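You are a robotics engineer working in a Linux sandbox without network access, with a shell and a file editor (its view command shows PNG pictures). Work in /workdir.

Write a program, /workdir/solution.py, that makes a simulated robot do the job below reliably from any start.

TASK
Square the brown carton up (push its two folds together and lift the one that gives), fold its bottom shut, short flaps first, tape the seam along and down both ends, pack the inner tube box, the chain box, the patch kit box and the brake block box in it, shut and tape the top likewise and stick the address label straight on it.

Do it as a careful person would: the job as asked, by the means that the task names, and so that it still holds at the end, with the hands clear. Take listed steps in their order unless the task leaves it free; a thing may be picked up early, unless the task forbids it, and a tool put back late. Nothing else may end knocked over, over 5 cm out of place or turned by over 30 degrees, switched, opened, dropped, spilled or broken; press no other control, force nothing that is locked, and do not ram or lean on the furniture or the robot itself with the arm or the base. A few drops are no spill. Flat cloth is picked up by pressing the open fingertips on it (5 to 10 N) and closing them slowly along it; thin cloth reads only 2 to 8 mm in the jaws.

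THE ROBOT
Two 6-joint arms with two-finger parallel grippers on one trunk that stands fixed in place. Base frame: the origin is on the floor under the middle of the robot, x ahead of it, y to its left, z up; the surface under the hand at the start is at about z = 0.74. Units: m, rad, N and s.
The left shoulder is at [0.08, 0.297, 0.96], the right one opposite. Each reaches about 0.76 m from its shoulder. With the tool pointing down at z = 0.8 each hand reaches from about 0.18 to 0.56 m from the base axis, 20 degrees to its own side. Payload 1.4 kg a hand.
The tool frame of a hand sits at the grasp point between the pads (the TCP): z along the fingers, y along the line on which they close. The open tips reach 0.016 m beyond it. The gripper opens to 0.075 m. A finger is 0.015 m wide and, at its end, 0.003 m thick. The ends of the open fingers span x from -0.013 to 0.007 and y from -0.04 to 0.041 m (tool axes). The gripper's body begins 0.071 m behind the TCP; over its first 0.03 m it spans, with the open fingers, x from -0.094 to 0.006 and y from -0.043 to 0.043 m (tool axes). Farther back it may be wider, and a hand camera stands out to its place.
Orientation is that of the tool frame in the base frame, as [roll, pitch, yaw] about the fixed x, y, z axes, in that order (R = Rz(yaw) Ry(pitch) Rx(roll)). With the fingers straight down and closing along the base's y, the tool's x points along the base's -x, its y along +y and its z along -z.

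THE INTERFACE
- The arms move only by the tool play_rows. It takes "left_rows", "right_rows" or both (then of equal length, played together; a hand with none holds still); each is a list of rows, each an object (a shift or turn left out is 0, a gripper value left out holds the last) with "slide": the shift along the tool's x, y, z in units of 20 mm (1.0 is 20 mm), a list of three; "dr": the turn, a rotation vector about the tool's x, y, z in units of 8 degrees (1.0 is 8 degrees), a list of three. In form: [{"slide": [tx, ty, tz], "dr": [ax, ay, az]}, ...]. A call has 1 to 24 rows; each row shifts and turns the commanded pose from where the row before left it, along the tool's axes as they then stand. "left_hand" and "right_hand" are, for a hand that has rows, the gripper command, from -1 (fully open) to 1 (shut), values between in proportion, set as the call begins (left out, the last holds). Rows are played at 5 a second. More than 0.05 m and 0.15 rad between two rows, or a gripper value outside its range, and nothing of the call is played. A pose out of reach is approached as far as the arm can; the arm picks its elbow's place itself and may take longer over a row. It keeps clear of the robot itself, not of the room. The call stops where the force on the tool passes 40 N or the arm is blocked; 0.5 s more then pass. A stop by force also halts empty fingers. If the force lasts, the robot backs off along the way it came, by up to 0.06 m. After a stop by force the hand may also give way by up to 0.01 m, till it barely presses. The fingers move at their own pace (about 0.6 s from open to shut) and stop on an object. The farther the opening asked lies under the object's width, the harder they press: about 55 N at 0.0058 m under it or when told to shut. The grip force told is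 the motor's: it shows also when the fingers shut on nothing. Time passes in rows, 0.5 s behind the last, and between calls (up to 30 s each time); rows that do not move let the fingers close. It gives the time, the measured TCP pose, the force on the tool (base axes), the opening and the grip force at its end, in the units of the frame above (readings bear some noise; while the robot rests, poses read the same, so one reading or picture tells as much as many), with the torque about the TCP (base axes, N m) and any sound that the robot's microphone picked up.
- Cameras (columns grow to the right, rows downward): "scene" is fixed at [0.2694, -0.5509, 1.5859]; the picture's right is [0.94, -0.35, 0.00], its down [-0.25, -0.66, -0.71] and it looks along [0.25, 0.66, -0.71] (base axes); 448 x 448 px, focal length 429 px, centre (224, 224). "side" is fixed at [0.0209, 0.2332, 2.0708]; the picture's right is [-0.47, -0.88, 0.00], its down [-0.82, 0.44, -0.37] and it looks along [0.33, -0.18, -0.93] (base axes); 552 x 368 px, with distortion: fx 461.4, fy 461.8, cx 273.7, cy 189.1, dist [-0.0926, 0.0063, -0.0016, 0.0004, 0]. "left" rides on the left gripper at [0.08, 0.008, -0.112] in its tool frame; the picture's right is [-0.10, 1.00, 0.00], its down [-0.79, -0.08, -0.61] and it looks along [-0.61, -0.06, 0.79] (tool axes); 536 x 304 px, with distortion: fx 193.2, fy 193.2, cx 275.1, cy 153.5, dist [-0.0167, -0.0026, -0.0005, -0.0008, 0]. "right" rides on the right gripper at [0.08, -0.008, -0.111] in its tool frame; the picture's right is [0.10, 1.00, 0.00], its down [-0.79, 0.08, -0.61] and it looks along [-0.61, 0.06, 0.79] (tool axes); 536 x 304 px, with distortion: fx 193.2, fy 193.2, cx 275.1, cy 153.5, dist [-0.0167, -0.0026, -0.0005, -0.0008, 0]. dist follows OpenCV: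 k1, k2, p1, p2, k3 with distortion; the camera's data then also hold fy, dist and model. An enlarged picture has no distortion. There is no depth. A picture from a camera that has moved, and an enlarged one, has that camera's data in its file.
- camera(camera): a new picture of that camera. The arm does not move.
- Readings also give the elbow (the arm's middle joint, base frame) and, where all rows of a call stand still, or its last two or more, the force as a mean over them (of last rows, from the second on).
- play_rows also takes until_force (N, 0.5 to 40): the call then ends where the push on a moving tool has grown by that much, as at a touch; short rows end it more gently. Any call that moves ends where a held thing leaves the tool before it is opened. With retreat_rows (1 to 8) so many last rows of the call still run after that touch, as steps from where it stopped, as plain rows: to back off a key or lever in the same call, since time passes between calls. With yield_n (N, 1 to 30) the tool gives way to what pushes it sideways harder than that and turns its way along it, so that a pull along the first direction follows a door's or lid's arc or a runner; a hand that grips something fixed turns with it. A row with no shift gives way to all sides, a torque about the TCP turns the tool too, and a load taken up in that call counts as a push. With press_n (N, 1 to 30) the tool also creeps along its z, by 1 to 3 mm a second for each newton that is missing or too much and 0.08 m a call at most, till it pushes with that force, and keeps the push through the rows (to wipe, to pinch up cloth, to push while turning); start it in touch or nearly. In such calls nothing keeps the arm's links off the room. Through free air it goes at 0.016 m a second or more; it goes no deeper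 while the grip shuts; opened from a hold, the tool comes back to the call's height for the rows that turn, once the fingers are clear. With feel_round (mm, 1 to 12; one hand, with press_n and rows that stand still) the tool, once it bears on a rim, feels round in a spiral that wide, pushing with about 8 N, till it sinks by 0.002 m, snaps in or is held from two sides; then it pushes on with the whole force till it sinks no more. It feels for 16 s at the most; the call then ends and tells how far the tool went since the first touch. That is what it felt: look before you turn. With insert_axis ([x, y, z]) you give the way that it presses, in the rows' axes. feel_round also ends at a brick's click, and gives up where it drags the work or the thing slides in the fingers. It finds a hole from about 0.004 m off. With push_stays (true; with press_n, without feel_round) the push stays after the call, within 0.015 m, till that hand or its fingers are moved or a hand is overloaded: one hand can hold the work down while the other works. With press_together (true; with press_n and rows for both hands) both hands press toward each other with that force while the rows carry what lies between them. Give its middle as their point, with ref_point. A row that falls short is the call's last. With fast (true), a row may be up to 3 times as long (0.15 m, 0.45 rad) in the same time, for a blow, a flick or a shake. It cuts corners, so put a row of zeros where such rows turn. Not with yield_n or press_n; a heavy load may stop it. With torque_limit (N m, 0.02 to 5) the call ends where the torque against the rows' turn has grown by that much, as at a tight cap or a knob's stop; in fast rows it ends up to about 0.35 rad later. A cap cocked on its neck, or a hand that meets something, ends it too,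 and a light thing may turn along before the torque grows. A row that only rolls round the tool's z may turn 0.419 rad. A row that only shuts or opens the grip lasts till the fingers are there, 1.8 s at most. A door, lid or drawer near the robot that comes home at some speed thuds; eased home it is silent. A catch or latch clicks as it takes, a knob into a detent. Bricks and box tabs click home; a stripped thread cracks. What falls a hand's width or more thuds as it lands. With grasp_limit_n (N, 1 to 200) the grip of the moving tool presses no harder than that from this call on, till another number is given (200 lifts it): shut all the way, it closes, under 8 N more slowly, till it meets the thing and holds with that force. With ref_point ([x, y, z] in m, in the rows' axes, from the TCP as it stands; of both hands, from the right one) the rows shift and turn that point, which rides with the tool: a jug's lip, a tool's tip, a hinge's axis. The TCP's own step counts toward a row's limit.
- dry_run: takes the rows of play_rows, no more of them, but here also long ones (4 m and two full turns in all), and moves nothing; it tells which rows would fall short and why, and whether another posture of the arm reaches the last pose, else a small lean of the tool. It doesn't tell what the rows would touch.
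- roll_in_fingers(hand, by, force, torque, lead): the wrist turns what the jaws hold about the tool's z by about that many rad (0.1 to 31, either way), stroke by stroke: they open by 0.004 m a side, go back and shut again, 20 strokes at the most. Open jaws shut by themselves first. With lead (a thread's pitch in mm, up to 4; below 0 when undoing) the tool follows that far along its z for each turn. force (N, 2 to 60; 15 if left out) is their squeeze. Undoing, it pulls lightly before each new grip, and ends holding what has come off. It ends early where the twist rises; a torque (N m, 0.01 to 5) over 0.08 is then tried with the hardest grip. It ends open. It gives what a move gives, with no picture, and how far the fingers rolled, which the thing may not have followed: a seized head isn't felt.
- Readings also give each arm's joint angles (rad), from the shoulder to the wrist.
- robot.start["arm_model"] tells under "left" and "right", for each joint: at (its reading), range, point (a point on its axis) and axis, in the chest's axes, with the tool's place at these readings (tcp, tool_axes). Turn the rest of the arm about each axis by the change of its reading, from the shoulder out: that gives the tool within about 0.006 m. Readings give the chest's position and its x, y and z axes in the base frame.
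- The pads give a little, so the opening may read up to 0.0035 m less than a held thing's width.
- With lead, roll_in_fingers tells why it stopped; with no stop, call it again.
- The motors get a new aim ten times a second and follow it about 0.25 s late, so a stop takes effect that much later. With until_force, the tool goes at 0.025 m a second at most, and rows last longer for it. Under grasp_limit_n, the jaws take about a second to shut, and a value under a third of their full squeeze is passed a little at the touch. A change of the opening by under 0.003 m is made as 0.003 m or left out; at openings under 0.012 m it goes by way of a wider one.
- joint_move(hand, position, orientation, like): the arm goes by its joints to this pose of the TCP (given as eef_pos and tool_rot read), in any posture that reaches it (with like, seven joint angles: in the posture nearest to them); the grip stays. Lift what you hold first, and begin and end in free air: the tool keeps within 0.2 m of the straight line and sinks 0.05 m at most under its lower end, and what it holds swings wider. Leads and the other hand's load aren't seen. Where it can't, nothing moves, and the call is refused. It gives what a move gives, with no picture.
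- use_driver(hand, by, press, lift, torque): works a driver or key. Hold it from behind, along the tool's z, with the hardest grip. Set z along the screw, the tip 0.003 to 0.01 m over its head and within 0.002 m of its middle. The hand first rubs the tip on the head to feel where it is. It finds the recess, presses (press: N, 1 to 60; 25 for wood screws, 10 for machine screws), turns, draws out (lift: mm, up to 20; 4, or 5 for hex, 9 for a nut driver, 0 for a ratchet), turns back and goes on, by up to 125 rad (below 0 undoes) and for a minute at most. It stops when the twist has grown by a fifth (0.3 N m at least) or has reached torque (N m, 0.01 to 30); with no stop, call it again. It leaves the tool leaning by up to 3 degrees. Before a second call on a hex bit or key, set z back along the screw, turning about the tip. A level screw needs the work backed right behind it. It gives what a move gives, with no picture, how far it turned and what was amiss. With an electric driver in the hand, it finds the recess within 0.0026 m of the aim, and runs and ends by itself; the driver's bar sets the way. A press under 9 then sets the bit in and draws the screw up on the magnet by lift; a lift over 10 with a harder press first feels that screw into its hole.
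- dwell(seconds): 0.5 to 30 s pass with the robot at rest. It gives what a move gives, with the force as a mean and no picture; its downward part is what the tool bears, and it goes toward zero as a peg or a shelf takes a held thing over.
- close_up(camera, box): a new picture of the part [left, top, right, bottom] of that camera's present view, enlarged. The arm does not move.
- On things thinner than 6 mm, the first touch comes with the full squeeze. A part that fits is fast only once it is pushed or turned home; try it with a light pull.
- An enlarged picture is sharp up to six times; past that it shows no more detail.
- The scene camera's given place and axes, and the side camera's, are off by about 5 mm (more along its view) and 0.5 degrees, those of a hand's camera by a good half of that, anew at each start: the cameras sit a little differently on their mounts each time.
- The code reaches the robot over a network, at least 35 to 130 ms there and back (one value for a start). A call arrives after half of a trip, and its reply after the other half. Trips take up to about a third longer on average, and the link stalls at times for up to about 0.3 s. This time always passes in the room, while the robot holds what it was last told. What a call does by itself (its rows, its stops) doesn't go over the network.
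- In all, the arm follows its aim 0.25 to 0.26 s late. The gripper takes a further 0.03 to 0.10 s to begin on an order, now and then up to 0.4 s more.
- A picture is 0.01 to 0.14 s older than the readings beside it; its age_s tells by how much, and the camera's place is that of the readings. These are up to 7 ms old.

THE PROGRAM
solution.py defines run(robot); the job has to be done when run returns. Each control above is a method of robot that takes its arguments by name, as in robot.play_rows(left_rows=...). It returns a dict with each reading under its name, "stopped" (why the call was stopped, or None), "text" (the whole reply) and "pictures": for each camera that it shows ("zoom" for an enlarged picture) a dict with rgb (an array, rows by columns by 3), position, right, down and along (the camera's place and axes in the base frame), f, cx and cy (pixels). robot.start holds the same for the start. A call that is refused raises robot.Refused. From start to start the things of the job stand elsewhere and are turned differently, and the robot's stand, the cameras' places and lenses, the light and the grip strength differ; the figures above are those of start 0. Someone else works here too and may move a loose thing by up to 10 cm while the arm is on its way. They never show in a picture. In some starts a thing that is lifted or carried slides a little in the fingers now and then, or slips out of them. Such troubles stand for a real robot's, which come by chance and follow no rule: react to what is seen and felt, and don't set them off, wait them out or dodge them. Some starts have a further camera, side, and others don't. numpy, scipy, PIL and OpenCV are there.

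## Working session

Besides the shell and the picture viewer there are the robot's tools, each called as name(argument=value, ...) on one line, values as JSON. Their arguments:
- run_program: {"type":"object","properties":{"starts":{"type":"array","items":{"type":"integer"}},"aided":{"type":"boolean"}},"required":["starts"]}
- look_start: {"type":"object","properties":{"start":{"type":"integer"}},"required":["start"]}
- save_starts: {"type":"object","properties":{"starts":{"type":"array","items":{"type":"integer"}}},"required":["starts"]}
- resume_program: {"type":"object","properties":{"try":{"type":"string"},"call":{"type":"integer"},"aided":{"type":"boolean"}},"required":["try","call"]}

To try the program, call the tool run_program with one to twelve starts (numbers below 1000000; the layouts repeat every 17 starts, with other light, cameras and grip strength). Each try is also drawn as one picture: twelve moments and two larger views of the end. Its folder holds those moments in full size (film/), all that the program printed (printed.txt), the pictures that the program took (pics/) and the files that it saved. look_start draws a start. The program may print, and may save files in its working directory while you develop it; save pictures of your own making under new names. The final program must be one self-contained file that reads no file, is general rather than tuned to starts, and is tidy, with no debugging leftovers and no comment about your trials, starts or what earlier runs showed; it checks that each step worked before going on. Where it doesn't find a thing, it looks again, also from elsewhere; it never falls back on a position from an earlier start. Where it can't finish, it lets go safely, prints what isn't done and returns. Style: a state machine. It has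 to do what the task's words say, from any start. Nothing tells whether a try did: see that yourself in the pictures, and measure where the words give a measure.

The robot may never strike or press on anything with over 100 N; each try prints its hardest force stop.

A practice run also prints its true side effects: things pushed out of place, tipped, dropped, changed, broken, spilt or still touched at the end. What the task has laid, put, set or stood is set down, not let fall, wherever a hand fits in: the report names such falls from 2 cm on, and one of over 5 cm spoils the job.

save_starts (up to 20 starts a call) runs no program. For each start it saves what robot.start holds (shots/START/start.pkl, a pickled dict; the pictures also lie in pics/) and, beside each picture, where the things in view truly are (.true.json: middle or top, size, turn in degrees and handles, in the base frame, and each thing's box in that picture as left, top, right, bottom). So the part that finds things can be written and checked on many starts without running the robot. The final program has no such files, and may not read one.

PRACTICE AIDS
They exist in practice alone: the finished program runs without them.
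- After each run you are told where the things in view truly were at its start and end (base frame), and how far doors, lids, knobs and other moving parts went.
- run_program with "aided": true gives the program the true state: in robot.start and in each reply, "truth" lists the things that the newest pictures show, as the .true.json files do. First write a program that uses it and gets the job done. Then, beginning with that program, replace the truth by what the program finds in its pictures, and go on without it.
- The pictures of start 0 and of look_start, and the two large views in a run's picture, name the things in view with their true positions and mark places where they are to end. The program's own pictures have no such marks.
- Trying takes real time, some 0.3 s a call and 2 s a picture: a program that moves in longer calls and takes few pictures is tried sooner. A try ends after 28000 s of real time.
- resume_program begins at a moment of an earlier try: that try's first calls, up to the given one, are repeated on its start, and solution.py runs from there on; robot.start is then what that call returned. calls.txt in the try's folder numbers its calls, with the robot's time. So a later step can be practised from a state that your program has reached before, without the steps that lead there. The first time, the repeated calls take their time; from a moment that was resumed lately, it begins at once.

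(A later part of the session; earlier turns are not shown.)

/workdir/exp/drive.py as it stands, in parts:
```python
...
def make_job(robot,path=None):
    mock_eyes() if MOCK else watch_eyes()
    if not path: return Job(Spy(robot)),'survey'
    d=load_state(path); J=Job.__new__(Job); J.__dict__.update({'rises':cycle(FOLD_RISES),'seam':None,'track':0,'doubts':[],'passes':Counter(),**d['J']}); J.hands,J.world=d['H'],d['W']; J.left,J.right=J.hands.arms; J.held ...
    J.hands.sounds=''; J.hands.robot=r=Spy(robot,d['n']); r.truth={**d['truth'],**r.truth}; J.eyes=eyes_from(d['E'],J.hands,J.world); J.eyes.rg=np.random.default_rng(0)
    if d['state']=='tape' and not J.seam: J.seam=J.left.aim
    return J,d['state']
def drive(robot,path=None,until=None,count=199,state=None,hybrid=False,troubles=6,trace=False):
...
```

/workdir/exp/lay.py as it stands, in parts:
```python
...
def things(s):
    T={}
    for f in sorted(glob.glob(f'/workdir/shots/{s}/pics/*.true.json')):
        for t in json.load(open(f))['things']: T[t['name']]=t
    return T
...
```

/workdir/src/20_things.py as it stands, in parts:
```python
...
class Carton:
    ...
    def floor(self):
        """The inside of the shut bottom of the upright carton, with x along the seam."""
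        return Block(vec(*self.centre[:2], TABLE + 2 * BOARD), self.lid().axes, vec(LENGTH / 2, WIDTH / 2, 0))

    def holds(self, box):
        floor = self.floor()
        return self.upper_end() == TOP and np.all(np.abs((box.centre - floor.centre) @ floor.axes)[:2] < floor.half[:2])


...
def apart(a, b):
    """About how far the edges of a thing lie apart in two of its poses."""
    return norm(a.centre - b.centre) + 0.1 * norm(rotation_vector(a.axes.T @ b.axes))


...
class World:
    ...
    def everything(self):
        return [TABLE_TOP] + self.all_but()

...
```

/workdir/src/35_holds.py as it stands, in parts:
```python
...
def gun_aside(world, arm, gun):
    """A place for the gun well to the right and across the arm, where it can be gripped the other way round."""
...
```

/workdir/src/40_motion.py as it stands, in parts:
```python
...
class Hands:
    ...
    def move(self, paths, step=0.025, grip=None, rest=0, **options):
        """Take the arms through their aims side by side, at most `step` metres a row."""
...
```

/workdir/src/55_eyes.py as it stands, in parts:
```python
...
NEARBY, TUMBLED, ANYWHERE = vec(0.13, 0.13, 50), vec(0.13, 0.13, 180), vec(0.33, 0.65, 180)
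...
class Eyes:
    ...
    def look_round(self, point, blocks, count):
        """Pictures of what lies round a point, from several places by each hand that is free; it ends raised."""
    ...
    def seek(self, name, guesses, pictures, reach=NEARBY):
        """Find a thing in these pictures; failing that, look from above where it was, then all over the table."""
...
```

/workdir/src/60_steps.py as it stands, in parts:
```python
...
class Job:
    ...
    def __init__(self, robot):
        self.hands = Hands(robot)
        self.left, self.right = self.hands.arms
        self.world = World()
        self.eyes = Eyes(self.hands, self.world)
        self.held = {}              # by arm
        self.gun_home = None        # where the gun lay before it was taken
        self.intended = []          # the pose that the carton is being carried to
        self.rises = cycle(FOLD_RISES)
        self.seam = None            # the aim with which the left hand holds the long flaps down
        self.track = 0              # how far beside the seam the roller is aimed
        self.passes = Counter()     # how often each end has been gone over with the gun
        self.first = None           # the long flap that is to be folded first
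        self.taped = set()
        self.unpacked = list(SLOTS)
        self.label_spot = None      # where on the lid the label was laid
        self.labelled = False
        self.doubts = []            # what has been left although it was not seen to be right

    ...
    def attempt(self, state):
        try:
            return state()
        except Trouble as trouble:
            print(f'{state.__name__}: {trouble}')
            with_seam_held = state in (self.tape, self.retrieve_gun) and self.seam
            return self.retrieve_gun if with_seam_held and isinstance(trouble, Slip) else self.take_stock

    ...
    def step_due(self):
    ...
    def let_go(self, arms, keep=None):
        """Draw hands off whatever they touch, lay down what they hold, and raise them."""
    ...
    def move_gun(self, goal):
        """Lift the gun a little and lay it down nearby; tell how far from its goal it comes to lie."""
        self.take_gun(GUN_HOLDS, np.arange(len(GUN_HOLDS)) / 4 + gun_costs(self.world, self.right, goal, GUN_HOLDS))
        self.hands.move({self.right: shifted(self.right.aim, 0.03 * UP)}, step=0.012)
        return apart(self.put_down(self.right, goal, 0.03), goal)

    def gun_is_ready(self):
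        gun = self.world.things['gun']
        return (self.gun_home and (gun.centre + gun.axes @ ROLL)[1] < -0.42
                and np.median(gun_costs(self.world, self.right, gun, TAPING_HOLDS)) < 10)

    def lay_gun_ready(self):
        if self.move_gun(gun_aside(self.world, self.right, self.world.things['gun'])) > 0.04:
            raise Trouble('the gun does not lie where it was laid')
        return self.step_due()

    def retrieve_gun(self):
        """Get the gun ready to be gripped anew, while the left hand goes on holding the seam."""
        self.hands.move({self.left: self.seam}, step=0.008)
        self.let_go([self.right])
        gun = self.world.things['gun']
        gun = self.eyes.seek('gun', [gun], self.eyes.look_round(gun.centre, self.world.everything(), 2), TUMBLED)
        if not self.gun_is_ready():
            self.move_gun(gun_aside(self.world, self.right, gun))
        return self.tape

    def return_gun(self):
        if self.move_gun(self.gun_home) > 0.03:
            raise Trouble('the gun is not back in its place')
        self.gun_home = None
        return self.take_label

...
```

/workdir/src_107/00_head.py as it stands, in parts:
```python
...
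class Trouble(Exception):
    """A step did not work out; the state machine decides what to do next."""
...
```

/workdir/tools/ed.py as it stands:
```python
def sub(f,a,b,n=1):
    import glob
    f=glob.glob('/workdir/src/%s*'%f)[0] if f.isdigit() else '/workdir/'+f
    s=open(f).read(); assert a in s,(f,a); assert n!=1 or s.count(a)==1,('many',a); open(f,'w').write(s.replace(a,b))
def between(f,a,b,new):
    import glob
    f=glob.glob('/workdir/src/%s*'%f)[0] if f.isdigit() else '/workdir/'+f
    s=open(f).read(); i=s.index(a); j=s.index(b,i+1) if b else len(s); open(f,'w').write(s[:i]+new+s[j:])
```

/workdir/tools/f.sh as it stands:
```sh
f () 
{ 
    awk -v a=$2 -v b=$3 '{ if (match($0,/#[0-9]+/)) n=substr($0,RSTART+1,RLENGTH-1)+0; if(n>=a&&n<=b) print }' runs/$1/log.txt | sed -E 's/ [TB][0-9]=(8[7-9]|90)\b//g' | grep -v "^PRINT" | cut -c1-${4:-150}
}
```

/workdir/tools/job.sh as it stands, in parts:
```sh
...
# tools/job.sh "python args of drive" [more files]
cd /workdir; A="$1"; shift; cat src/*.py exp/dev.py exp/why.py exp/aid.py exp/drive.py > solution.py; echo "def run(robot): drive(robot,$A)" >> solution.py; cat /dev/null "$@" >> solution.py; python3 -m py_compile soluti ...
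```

```bash
cd /workdir; cd tools; python3 - <<'EOF'
from ed import *
sub('20',"< floor.half[:2])","< floor.half[:2] + 0.012)")
between('60',"    def gun_is_ready(self):","    def return_gun",'''    def gun_is_ready(self):
        return self.gun_ready and apart(self.world.things['gun'], self.gun_ready) < 0.03

    def lay_gun_ready(self):
        if self.move_gun(gun_aside(self.world, self.right, self.world.things['gun'])) > 0.04:
            raise Trouble('the gun does not lie where it was laid')
        self.gun_ready = self.world.things['gun']
        return self.tape if self.seam else self.step_due()

    def retrieve_gun(self):
        """Get the gun ready to be gripped anew, while the left hand goes on holding the seam."""
        self.hands.move({self.left: self.seam}, step=0.008)
        self.let_go([self.right])
        gun = self.world.things['gun']
        self.eyes.seek('gun', [gun], self.eyes.look_round(gun.centre, self.world.everything(), 2), TUMBLED)
        return self.tape if self.gun_is_ready() else self.lay_gun_ready

''')
sub('60',"""            with_seam_held = state in (self.tape, self.retrieve_gun) and self.seam
            return self.retrieve_gun if with_seam_held and isinstance(trouble, Slip) else self.take_stock""","""            return self.retrieve_gun if self.seam and isinstance(trouble, Slip) else self.take_stock""")
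sub('60',"""        self.intended = []          #""","""        self.gun_ready = None       # where it was laid for taping
        self.intended = []          #""")
sub('exp/drive.py',"'track':0,","'track':0,'gun_ready':d['W'].things.get('gun'),")
EOF
cd ..; source tools/f.sh; f 107_start107 300 325 250 | grep -v "felt\| gun \[\|held gun"; ls runs/107_start107/state*; sed -n 1,169p src/10_arm.py
```

```text
   #300 None ['heard: rip']
   roll #300 [ 0.126 -0.06  31.     0.     0.   ] [130.   2. -67.]
   #302 None ['left hand out of reach, approached as far as the arm can: row 3 (row 3: the arm would meet the other arm; short by 0.011 m and 0.017 rad)']
TROUBLE a move was cut short: out of reach #304 ['tape_far_end:2393', 'stand_back:1979', 'travel:1321', 'move:1253']
l [ 0.383 -0.001  1.026] err [0 0 0] dq [ 0.  0. -0.  0.  0.  0.] F [-0.   0.   0.1] w 0.0000
r [0.441 0.197 0.992] err [0 0 0] dq [0. 0. 0. 0. 0. 0.] F [-0.   0.  -1.9] w 0.0219
=== #304 take_stock t=540 cpu=66 
   #307 None ['left hand out of reach, approached as far as the arm can: row 1 (row 1: the arm would meet the other arm; short by 0.017 m and 0.035 rad)']
TROUBLE a move was cut short: out of reach #309 ['take_stock:1910', 'let_go:2036', 'stand_back:1979', 'travel:1321', 'move:1253']
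l [0.384 0.008 1.029] err [0 0 0] dq [0. 0. 0. 0. 0. 0.] F [0. 0. 0.] w 0.0000
r [0.443 0.21  1.016] err [0 0 0] dq [0. 0. 0. 0. 0. 0.] F [-0.   0.  -1.9] w 0.0219
=== #309 take_stock t=546 cpu=67 
   #311 None ['left hand out of reach, approached as far as the arm can: row 1 (row 1: the arm would meet the other arm; short by 0.024 m and 0.052 rad)']
TROUBLE a move was cut short: out of reach #313 ['take_stock:1910', 'let_go:2036', 'stand_back:1979', 'travel:1321', 'move:1253']
l [0.385 0.009 1.03 ] err [0 0 0] dq [0. 0. 0. 0. 0. 0.] F [0. 0. 0.] w 0.0000
r [0.443 0.21  1.018] err [0 0 0] dq [0. 0. 0. 0. 0. 0.] F [-0.   0.  -1.9] w 0.0219
=== #313 take_stock t=550 cpu=67 
   #315 None ['left hand out of reach, approached as far as the arm can: row 1 (row 1: the arm would meet the other arm; short by 0.024 m and 0.052 rad)']
TROUBLE a move was cut short: out of reach #317 ['take_stock:1910', 'let_go:2036', 'stand_back:1979', 'travel:1321', 'move:1253']
l [0.384 0.01  1.029] err [0 0 0] dq [0. 0. 0. 0. 0. 0.] F [0. 0. 0.] w 0.0000
r [0.444 0.209 1.023] err [0 0 0] dq [0. 0. 0. 0. 0. 0.] F [-0.   0.  -1.9] w 0.0219
=== #317 take_stock t=554 cpu=67 
   #320 None ['heard: snap']
runs/107_start107/state127.pkl
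runs/107_start107/state145.pkl
runs/107_start107/state162.pkl
runs/107_start107/state180.pkl
runs/107_start107/state204.pkl
runs/107_start107/state237.pkl
runs/107_start107/state253.pkl
runs/107_start107/state284.pkl
runs/107_start107/state304.pkl
runs/107_start107/state309.pkl
runs/107_start107/state313.pkl
runs/107_start107/state317.pkl
runs/107_start107/state362.pkl
runs/107_start107/state371.pkl
runs/107_start107/state387.pkl
runs/107_start107/state404.pkl
runs/107_start107/state444.pkl
runs/107_start107/state477.pkl
runs/107_start107/state48.pkl
runs/107_start107/state520.pkl
runs/107_start107/state566.pkl
runs/107_start107/state600.pkl
runs/107_start107/state642.pkl
runs/107_start107/state666.pkl
runs/107_start107/state696.pkl
runs/107_start107/state710.pkl
runs/107_start107/state74.pkl
runs/107_start107/state743.pkl
runs/107_start107/state788.pkl
runs/107_start107/state800.pkl
runs/107_start107/state832.pkl
runs/107_start107/state855.pkl
runs/107_start107/state875.pkl
runs/107_start107/state898.pkl
runs/107_start107/state900.pkl
# ---------------------------------------------------------------- arm geometry

LOWER = vec(-2.58, -1.536, 0.035, -1.536, -1.536, -2.059)
UPPER = vec(2.58, 2.059, 3.054, 1.536, 1.536, 2.059)
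UPPER_ARM, FOREARM, ELBOW_SET, WRIST_LINK = 0.264, 0.2523, 0.2402, 0.0741
WRIST_TO_TCP = vec(0.044, 0, 0.1662)
STIFFNESS = vec(250, 200, 200, 10, 11, 10)           # of the servos, N m / rad
FRICTION = vec(1.2, 2.0, 2.0, 0.3, 0.2, 0.2)         # N m
SAG = vec(0, 0.0004, 0.0014, 0.006, 0.006, 0)        # give that the motors cannot read, rad / N m
LEAD = vec(0.1, 0.25, 0.2, 0.9, 0.7, 0.7) * DEG      # command ahead of a moving joint, for friction
LEVERS = vec(0.4, 0.4, 0.4, 0.2, 0.2, 0.1)           # about how far each joint moves the hand, m / rad
OPEN = 0.075
TIP = vec(0, 0, 0.016)
TIP_CORNERS = np.array([[x, y, 0.016] for x in (0.006, -0.010) for y in (-0.003, 0.003)])

# Spheres (x, y, z, radius) that fill the hand, in tool axes; a finger's y counts from its pad.
FINGER_SPHERES = np.array([
    [0.002, 0.004, -0.004, 0.005], [-0.022, 0.003, -0.004, 0.005],
    [-0.002, 0.009, -0.024, 0.010], [-0.025, 0.008, -0.024, 0.009], [-0.043, 0.004, -0.024, 0.006],
    [-0.006, 0.013, -0.044, 0.014], [-0.035, 0.013, -0.044, 0.014], [-0.063, 0.005, -0.044, 0.007],
    [-0.010, 0.018, -0.060, 0.018], [-0.040, 0.018, -0.060, 0.018], [-0.080, 0.008, -0.062, 0.012]])
HAND_SPHERES = np.array(
    [[x, y, -0.086, 0.019] for x in (-0.078, -0.044, -0.01) for y in (-0.026, 0.026)]
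    + [[x, 0, -0.116, 0.009] for x in np.linspace(-0.002, 0.064, 7)]
    + [[-0.044, 0, -0.12, 0.033], [-0.044, 0, -0.16, 0.033], [0.086, 0, -0.12, 0.019]])
LINK_RADII = vec(0.032, 0.036, 0.05, 0.038, 0.044, 0.044, 0.044, 0.044, 0.046, 0.035, 0.035)

Chain = namedtuple('Chain', 'position axes joint_axes joint_points')
Aim = namedtuple('Aim', 'point axes at force', defaults=(ZERO, ZERO))
Aim.__doc__ = 'The tool point `at` is to lie at `point`, and push there with `force`.'


class Arm:
    """One arm: its kinematics, how its readings are off, and what it was last told."""

    def __init__(self, name):
        self.name = name
        self.side = 1 if name == 'left' else -1
        self.base = vec(0.06, 0.3 * self.side, 0.96)
        self.offset = np.zeros(6)       # true joint angles less their readings
        self.shift = np.zeros(3)        # true place of the arm less its nominal one
        self.opening = OPEN
        self.cargo = np.zeros((0, 4))   # spheres of what the hand carries, in tool axes
        self.weight = (0.0, ZERO)       # its weight and centre
        self.read = self.sent = self.wanted = self.aim = None
        self.lead = np.zeros(6)
        self.trim = np.zeros(6)

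    def chain(self, q):
        """Forward kinematics of the nominal arm, for any stack of joint vectors."""
        q = np.moveaxis(q, -1, 0)[..., None]
        out = np.cos(q[0]) * AHEAD + np.sin(q[0]) * LEFT
        across = np.cross(UP, out)

        def ray(angle):
            return out * np.sin(angle) + UP * np.cos(angle)

        shoulder = self.base + 0.02 * out
        elbow = shoulder + UPPER_ARM * ray(q[1])
        cuff = elbow + FOREARM * ray(q[1] + q[2] - ELBOW_SET)
        link = ray(q[1] + q[2] + q[3])
        wrist = cuff + WRIST_LINK * link
        under = np.cross(across, link)
        z = link * np.cos(q[4]) + across * np.sin(q[4])
        x = under * np.cos(q[5]) + np.cross(z, under) * np.sin(q[5])
        axes = np.stack([x, np.cross(z, x), z], -1)
        return Chain(wrist + axes @ WRIST_TO_TCP, axes,
                     np.stack([UP + 0 * out, across, across, across, -under, z], -2),
                     np.stack([self.base + 0 * out, shoulder, elbow, cuff, wrist, wrist], -2))

    def joints(self, position, axes):
        """Inverse kinematics of the nominal arm; out of reach, the elbow comes out straight."""
        reach = position - axes @ WRIST_TO_TCP - self.base
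        out = unit(reach * vec(1, 1, 0))
        across = np.cross(UP, out)
        x, z = axes[..., 0], axes[..., 2]
        pitch = (np.arctan2(dot(z, out), z[..., 2]) + 0.5) % (2 * np.pi) - 0.5
        link = out * np.sin(pitch)[..., None] + UP * np.cos(pitch)[..., None]
        under = np.cross(across, link)
        cuff = reach - WRIST_LINK * link
        far, high = dot(cuff, out) - 0.02, cuff[..., 2]
        bend = np.arccos(np.clip(
            (far ** 2 + high ** 2 - UPPER_ARM ** 2 - FOREARM ** 2) / (2 * UPPER_ARM * FOREARM), -1, 1))
        shoulder = np.arctan2(far, high) - np.arctan2(FOREARM * np.sin(bend), UPPER_ARM + FOREARM * np.cos(bend))
        return np.stack([np.arctan2(out[..., 1], out[..., 0]), shoulder, bend + ELBOW_SET,
                         pitch - shoulder - bend - ELBOW_SET, np.arcsin(np.clip(dot(z, across), -1, 1)),
                         np.arctan2(dot(np.cross(under, x), z), dot(under, x))], -1)

    def weight_torque(self, q):
        """The torque of the arm's own weight on each joint."""
        chain = self.chain(q)
        _, shoulder, elbow, cuff, wrist, _ = np.moveaxis(chain.joint_points, -2, 0)
        z = chain.axes[..., 2]
        centres = np.stack([shoulder, (shoulder + elbow) / 2, (elbow + cuff) / 2,
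                            wrist + 0.05 * chain.joint_axes[..., 4, :], wrist + 0.03 * z, wrist + 0.09 * z], -2)
        beyond = np.triu(np.ones((6, 6))) * vec(0, 1.47, 0.98, 0.47, 0.35, 0.6) * 9.81
        moment = beyond @ centres - beyond.sum(1)[:, None] * chain.joint_points
        return dot(chain.joint_axes, np.cross(UP, moment))

    def true_joints(self, reading):
        return reading + self.offset + SAG * self.weight_torque(reading)

    def reading_for(self, q):
        return q - self.offset - SAG * self.weight_torque(q)

    def solve(self, aim):
        return self.joints(aim.point - dot(aim.axes, aim.at[..., None, :]) - self.shift, aim.axes)

    def aim_of(self, q, at=ZERO):
        chain = self.chain(q)
        return Aim(chain.position + self.shift + chain.axes @ at, chain.axes, at)

    def raised(self):
        """The aim at which the hand is up and out of the way."""
        return self.aim_of(vec(0, -25, 80, 80, 0, 0) * DEG)

    def measured(self, at=ZERO):
        """Where a tool point truly is now."""
        return self.aim_of(self.true_joints(self.read), at)

    def levers(self, q, at):
        """Rows: how a tool point moves with each joint; also the torque of a push there."""
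        chain = self.chain(q)
        point = chain.position + dot(chain.axes, at[..., None, :])
        return np.cross(chain.joint_axes, point[..., None, :] - chain.joint_points)

    def load_torque(self, q):
        return self.levers(q, self.weight[1]) @ (self.weight[0] * UP)

    def command_for(self, aim):
        """The joint command under which the servos hold this aim, its push and the load."""
        q = self.solve(aim)
        torque = dot(self.levers(q, aim.at), aim.force[..., None, :]) + self.load_torque(q)
        return self.reading_for(q) + torque * (1 / STIFFNESS + SAG)

    def push(self, at=TIP):
        """The force with which a tool point pushes, from how far the joints trail their command."""
        q = self.true_joints(self.read)
        torque = STIFFNESS * (self.sent - self.read) - self.load_torque(q)
        return np.linalg.lstsq(self.levers(q, at) / FRICTION[:, None], torque / FRICTION, rcond=None)[0]

    def load(self, hold, spheres, weight, balance):
        """Note a thing in the hand; the hold, its spheres and its point of balance are in the thing's frame."""
        self.cargo = np.c_[(spheres[:, :3] - hold.point) @ hold.axes + hold.at, spheres[:, 3]]
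        self.weight = (weight, (balance - hold.point) @ hold.axes + hold.at)

    def unload(self):
        self.cargo, self.weight = np.zeros((0, 4)), (0.0, ZERO)

    def spheres(self, q, opening=None):
        """Centres and radii of spheres that fill the arm, the hand and its cargo."""
        gap = vec(0, (self.opening if opening is None else opening) / 2, 0, 0)
        hand = np.vstack([FINGER_SPHERES + gap, (FINGER_SPHERES + gap) * vec(1, -1, 1, 1), HAND_SPHERES, self.cargo])
        chain = self.chain(q)
        _, shoulder, elbow, cuff, wrist, _ = np.moveaxis(chain.joint_points, -2, 0)
        motor = chain.joint_axes[..., 4, :]
        knuckle = elbow + 0.09 * np.cross(unit(cuff - elbow), chain.joint_axes[..., 1, :])
        links = [wrist + 0.03 * motor, wrist + 0.067 * motor, (wrist + cuff) / 2 + 0.037 * motor]
        links += [cuff + (knuckle - cuff) * part for part in (0, 0.2, 0.4, 0.6, 0.8)]
        links += [elbow + (shoulder - elbow) * part for part in (0, 0.3, 0.6)]
        centres = chain.position[..., None, :] + hand[:, :3] @ np.swapaxes(chain.axes, -1, -2)
        return np.concatenate([centres, np.stack(links, -2)], -2) + self.shift, np.r_[hand[:, 3], LINK_RADII]


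def joint_slack(command):
    """How far a joint command stays from the nearest stop or from a straight elbow."""
    return np.minimum(np.minimum(command - LOWER, UPPER - command).min(-1), command[..., 2] - ELBOW_SET - 0.2)
```

```bash
cd /workdir; ls; wc -l src/*; cat tools/job.sh; cat tools/mockall.sh
```

```text
__pycache__
exp
pics
runs
shots
solution.py
src
src_094
src_104
src_107
start0
tools
view
    84 src/00_head.py
   169 src/10_arm.py
   222 src/20_things.py
   178 src/30_plan.py
   509 src/35_holds.py
   174 src/40_motion.py
   206 src/50_vision.py
   335 src/55_eyes.py
   747 src/60_steps.py
  2624 total
#!/bin/bash
# tools/job.sh "python args of drive" [more files]
cd /workdir; A="$1"; shift; cat src/*.py exp/dev.py exp/why.py exp/aid.py exp/drive.py > solution.py; echo "def run(robot): drive(robot,$A)" >> solution.py; cat /dev/null "$@" >> solution.py; python3 -m py_compile solution.py
#!/bin/bash
cd /workdir; export OMP_NUM_THREADS=1; mkdir -p /tmp/m; echo "${@:-$(seq 0 16)}" | tr ' ' '\n' | xargs -P2 -I{} sh -c 'LAY={} python3 tools/mock.py $(({}%17)) > /tmp/m/{}.txt 2>&1'
for n in ${@:-$(seq 0 16)}; do echo "$n: $(grep -c '^===' /tmp/m/$n.txt) $(grep -E 'TROUBLE|Done|Error' /tmp/m/$n.txt | cut -c1-130 | head -3) $(tail -1 /tmp/m/$n.txt | cut -d, -f2)"; done
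```

```bash
cd /workdir; cat src/00_head.py src/10_arm.py
```

```text
"""Squares up, folds, tapes, packs and labels a carton with two soft-jointed arms.

The file has five layers: arm geometry, models of the things on the table, posture
planning and motion, vision, and the state machine that does the job.
"""
from collections import Counter, namedtuple
from contextlib import suppress
from copy import copy
from functools import lru_cache
from itertools import cycle

import cv2
import numpy as np
from scipy.ndimage import maximum_filter1d
from scipy.spatial.transform import Rotation

DEG = np.pi / 180
TABLE = 0.74
AHEAD, LEFT, UP = np.eye(3)
ZERO = np.zeros(3)
DOWN = np.diag([-1.0, 1.0, -1.0])


class Trouble(Exception):
    """A step did not work out; the state machine decides what to do next."""


class Slip(Trouble):
    """A held thing has slid in the fingers, or out of them."""


def vec(*parts):
    return np.array(parts, float)


def norm(v):
    return np.linalg.norm(v, axis=-1)


def unit(v):
    return v / norm(v)[..., None]


def dot(a, b):
    return np.sum(a * b, axis=-1)


def rotation(vector):
    vector = np.asarray(vector, float)
    return Rotation.from_rotvec(vector.reshape(-1, 3)).as_matrix().reshape(vector.shape + (3,))


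def rotation_vector(matrix):
    return Rotation.from_matrix(matrix).as_rotvec()


def turn(axis, degrees):
    return rotation(np.asarray(degrees, float)[..., None] * DEG * axis)


def heading(degrees):
    return turn(UP, degrees) @ AHEAD


def bearing(v):
    return np.arctan2(v[1], v[0]) / DEG


def wrap(degrees, period=360):
    return (degrees + period / 2) % period - period / 2


def axes_from(z, x):
    """The right-handed frame with this z axis and an x axis as near to x as can be."""
    z = unit(z)
    x = unit(x - z * dot(z, x)[..., None])
    return np.stack(np.broadcast_arrays(x, np.cross(z, x), z), -1)


def grid(*ranges):
    """Every combination of the ranges, as one flat array for each."""
    return [part.ravel() for part in np.meshgrid(*ranges, indexing='ij')]


# ---------------------------------------------------------------- arm geometry

LOWER = vec(-2.58, -1.536, 0.035, -1.536, -1.536, -2.059)
UPPER = vec(2.58, 2.059, 3.054, 1.536, 1.536, 2.059)
UPPER_ARM, FOREARM, ELBOW_SET, WRIST_LINK = 0.264, 0.2523, 0.2402, 0.0741
WRIST_TO_TCP = vec(0.044, 0, 0.1662)
STIFFNESS = vec(250, 200, 200, 10, 11, 10)           # of the servos, N m / rad
FRICTION = vec(1.2, 2.0, 2.0, 0.3, 0.2, 0.2)         # N m
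SAG = vec(0, 0.0004, 0.0014, 0.006, 0.006, 0)        # give that the motors cannot read, rad / N m
LEAD = vec(0.1, 0.25, 0.2, 0.9, 0.7, 0.7) * DEG      # command ahead of a moving joint, for friction
LEVERS = vec(0.4, 0.4, 0.4, 0.2, 0.2, 0.1)           # about how far each joint moves the hand, m / rad
OPEN = 0.075
TIP = vec(0, 0, 0.016)
TIP_CORNERS = np.array([[x, y, 0.016] for x in (0.006, -0.010) for y in (-0.003, 0.003)])

# Spheres (x, y, z, radius) that fill the hand, in tool axes; a finger's y counts from its pad.
FINGER_SPHERES = np.array([
    [0.002, 0.004, -0.004, 0.005], [-0.022, 0.003, -0.004, 0.005],
    [-0.002, 0.009, -0.024, 0.010], [-0.025, 0.008, -0.024, 0.009], [-0.043, 0.004, -0.024, 0.006],
    [-0.006, 0.013, -0.044, 0.014], [-0.035, 0.013, -0.044, 0.014], [-0.063, 0.005, -0.044, 0.007],
    [-0.010, 0.018, -0.060, 0.018], [-0.040, 0.018, -0.060, 0.018], [-0.080, 0.008, -0.062, 0.012]])
HAND_SPHERES = np.array(
    [[x, y, -0.086, 0.019] for x in (-0.078, -0.044, -0.01) for y in (-0.026, 0.026)]
    + [[x, 0, -0.116, 0.009] for x in np.linspace(-0.002, 0.064, 7)]
    + [[-0.044, 0, -0.12, 0.033], [-0.044, 0, -0.16, 0.033], [0.086, 0, -0.12, 0.019]])
LINK_RADII = vec(0.032, 0.036, 0.05, 0.038, 0.044, 0.044, 0.044, 0.044, 0.046, 0.035, 0.035)

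Chain = namedtuple('Chain', 'position axes joint_axes joint_points')
Aim = namedtuple('Aim', 'point axes at force', defaults=(ZERO, ZERO))
Aim.__doc__ = 'The tool point `at` is to lie at `point`, and push there with `force`.'


class Arm:
    """One arm: its kinematics, how its readings are off, and what it was last told."""

    def __init__(self, name):
        self.name = name
        self.side = 1 if name == 'left' else -1
        self.base = vec(0.06, 0.3 * self.side, 0.96)
        self.offset = np.zeros(6)       # true joint angles less their readings
        self.shift = np.zeros(3)        # true place of the arm less its nominal one
        self.opening = OPEN
        self.cargo = np.zeros((0, 4))   # spheres of what the hand carries, in tool axes
        self.weight = (0.0, ZERO)       # its weight and centre
        self.read = self.sent = self.wanted = self.aim = None
        self.lead = np.zeros(6)
        self.trim = np.zeros(6)

    def chain(self, q):
        """Forward kinematics of the nominal arm, for any stack of joint vectors."""
        q = np.moveaxis(q, -1, 0)[..., None]
        out = np.cos(q[0]) * AHEAD + np.sin(q[0]) * LEFT
        across = np.cross(UP, out)

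        def ray(angle):
            return out * np.sin(angle) + UP * np.cos(angle)

        shoulder = self.base + 0.02 * out
        elbow = shoulder + UPPER_ARM * ray(q[1])
        cuff = elbow + FOREARM * ray(q[1] + q[2] - ELBOW_SET)
        link = ray(q[1] + q[2] + q[3])
        wrist = cuff + WRIST_LINK * link
        under = np.cross(across, link)
        z = link * np.cos(q[4]) + across * np.sin(q[4])
        x = under * np.cos(q[5]) + np.cross(z, under) * np.sin(q[5])
        axes = np.stack([x, np.cross(z, x), z], -1)
        return Chain(wrist + axes @ WRIST_TO_TCP, axes,
                     np.stack([UP + 0 * out, across, across, across, -under, z], -2),
                     np.stack([self.base + 0 * out, shoulder, elbow, cuff, wrist, wrist], -2))

    def joints(self, position, axes):
        """Inverse kinematics of the nominal arm; out of reach, the elbow comes out straight."""
        reach = position - axes @ WRIST_TO_TCP - self.base
        out = unit(reach * vec(1, 1, 0))
        across = np.cross(UP, out)
        x, z = axes[..., 0], axes[..., 2]
        pitch = (np.arctan2(dot(z, out), z[..., 2]) + 0.5) % (2 * np.pi) - 0.5
        link = out * np.sin(pitch)[..., None] + UP * np.cos(pitch)[..., None]
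        under = np.cross(across, link)
        cuff = reach - WRIST_LINK * link
        far, high = dot(cuff, out) - 0.02, cuff[..., 2]
        bend = np.arccos(np.clip(
            (far ** 2 + high ** 2 - UPPER_ARM ** 2 - FOREARM ** 2) / (2 * UPPER_ARM * FOREARM), -1, 1))
        shoulder = np.arctan2(far, high) - np.arctan2(FOREARM * np.sin(bend), UPPER_ARM + FOREARM * np.cos(bend))
        return np.stack([np.arctan2(out[..., 1], out[..., 0]), shoulder, bend + ELBOW_SET,
                         pitch - shoulder - bend - ELBOW_SET, np.arcsin(np.clip(dot(z, across), -1, 1)),
                         np.arctan2(dot(np.cross(under, x), z), dot(under, x))], -1)

    def weight_torque(self, q):
        """The torque of the arm's own weight on each joint."""
        chain = self.chain(q)
        _, shoulder, elbow, cuff, wrist, _ = np.moveaxis(chain.joint_points, -2, 0)
        z = chain.axes[..., 2]
        centres = np.stack([shoulder, (shoulder + elbow) / 2, (elbow + cuff) / 2,
                            wrist + 0.05 * chain.joint_axes[..., 4, :], wrist + 0.03 * z, wrist + 0.09 * z], -2)
        beyond = np.triu(np.ones((6, 6))) * vec(0, 1.47, 0.98, 0.47, 0.35, 0.6) * 9.81
        moment = beyond @ centres - beyond.sum(1)[:, None] * chain.joint_points
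        return dot(chain.joint_axes, np.cross(UP, moment))

    def true_joints(self, reading):
        return reading + self.offset + SAG * self.weight_torque(reading)

    def reading_for(self, q):
        return q - self.offset - SAG * self.weight_torque(q)

    def solve(self, aim):
        return self.joints(aim.point - dot(aim.axes, aim.at[..., None, :]) - self.shift, aim.axes)

    def aim_of(self, q, at=ZERO):
        chain = self.chain(q)
        return Aim(chain.position + self.shift + chain.axes @ at, chain.axes, at)

    def raised(self):
        """The aim at which the hand is up and out of the way."""
        return self.aim_of(vec(0, -25, 80, 80, 0, 0) * DEG)

    def measured(self, at=ZERO):
        """Where a tool point truly is now."""
        return self.aim_of(self.true_joints(self.read), at)

    def levers(self, q, at):
        """Rows: how a tool point moves with each joint; also the torque of a push there."""
        chain = self.chain(q)
        point = chain.position + dot(chain.axes, at[..., None, :])
        return np.cross(chain.joint_axes, point[..., None, :] - chain.joint_points)

    def load_torque(self, q):
        return self.levers(q, self.weight[1]) @ (self.weight[0] * UP)

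    def command_for(self, aim):
        """The joint command under which the servos hold this aim, its push and the load."""
        q = self.solve(aim)
        torque = dot(self.levers(q, aim.at), aim.force[..., None, :]) + self.load_torque(q)
        return self.reading_for(q) + torque * (1 / STIFFNESS + SAG)

    def push(self, at=TIP):
        """The force with which a tool point pushes, from how far the joints trail their command."""
        q = self.true_joints(self.read)
        torque = STIFFNESS * (self.sent - self.read) - self.load_torque(q)
        return np.linalg.lstsq(self.levers(q, at) / FRICTION[:, None], torque / FRICTION, rcond=None)[0]

    def load(self, hold, spheres, weight, balance):
        """Note a thing in the hand; the hold, its spheres and its point of balance are in the thing's frame."""
        self.cargo = np.c_[(spheres[:, :3] - hold.point) @ hold.axes + hold.at, spheres[:, 3]]
        self.weight = (weight, (balance - hold.point) @ hold.axes + hold.at)

    def unload(self):
        self.cargo, self.weight = np.zeros((0, 4)), (0.0, ZERO)

    def spheres(self, q, opening=None):
        """Centres and radii of spheres that fill the arm, the hand and its cargo."""
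        gap = vec(0, (self.opening if opening is None else opening) / 2, 0, 0)
        hand = np.vstack([FINGER_SPHERES + gap, (FINGER_SPHERES + gap) * vec(1, -1, 1, 1), HAND_SPHERES, self.cargo])
        chain = self.chain(q)
        _, shoulder, elbow, cuff, wrist, _ = np.moveaxis(chain.joint_points, -2, 0)
        motor = chain.joint_axes[..., 4, :]
        knuckle = elbow + 0.09 * np.cross(unit(cuff - elbow), chain.joint_axes[..., 1, :])
        links = [wrist + 0.03 * motor, wrist + 0.067 * motor, (wrist + cuff) / 2 + 0.037 * motor]
        links += [cuff + (knuckle - cuff) * part for part in (0, 0.2, 0.4, 0.6, 0.8)]
        links += [elbow + (shoulder - elbow) * part for part in (0, 0.3, 0.6)]
        centres = chain.position[..., None, :] + hand[:, :3] @ np.swapaxes(chain.axes, -1, -2)
        return np.concatenate([centres, np.stack(links, -2)], -2) + self.shift, np.r_[hand[:, 3], LINK_RADII]


def joint_slack(command):
    """How far a joint command stays from the nearest stop or from a straight elbow."""
    return np.minimum(np.minimum(command - LOWER, UPPER - command).min(-1), command[..., 2] - ELBOW_SET - 0.2)
```

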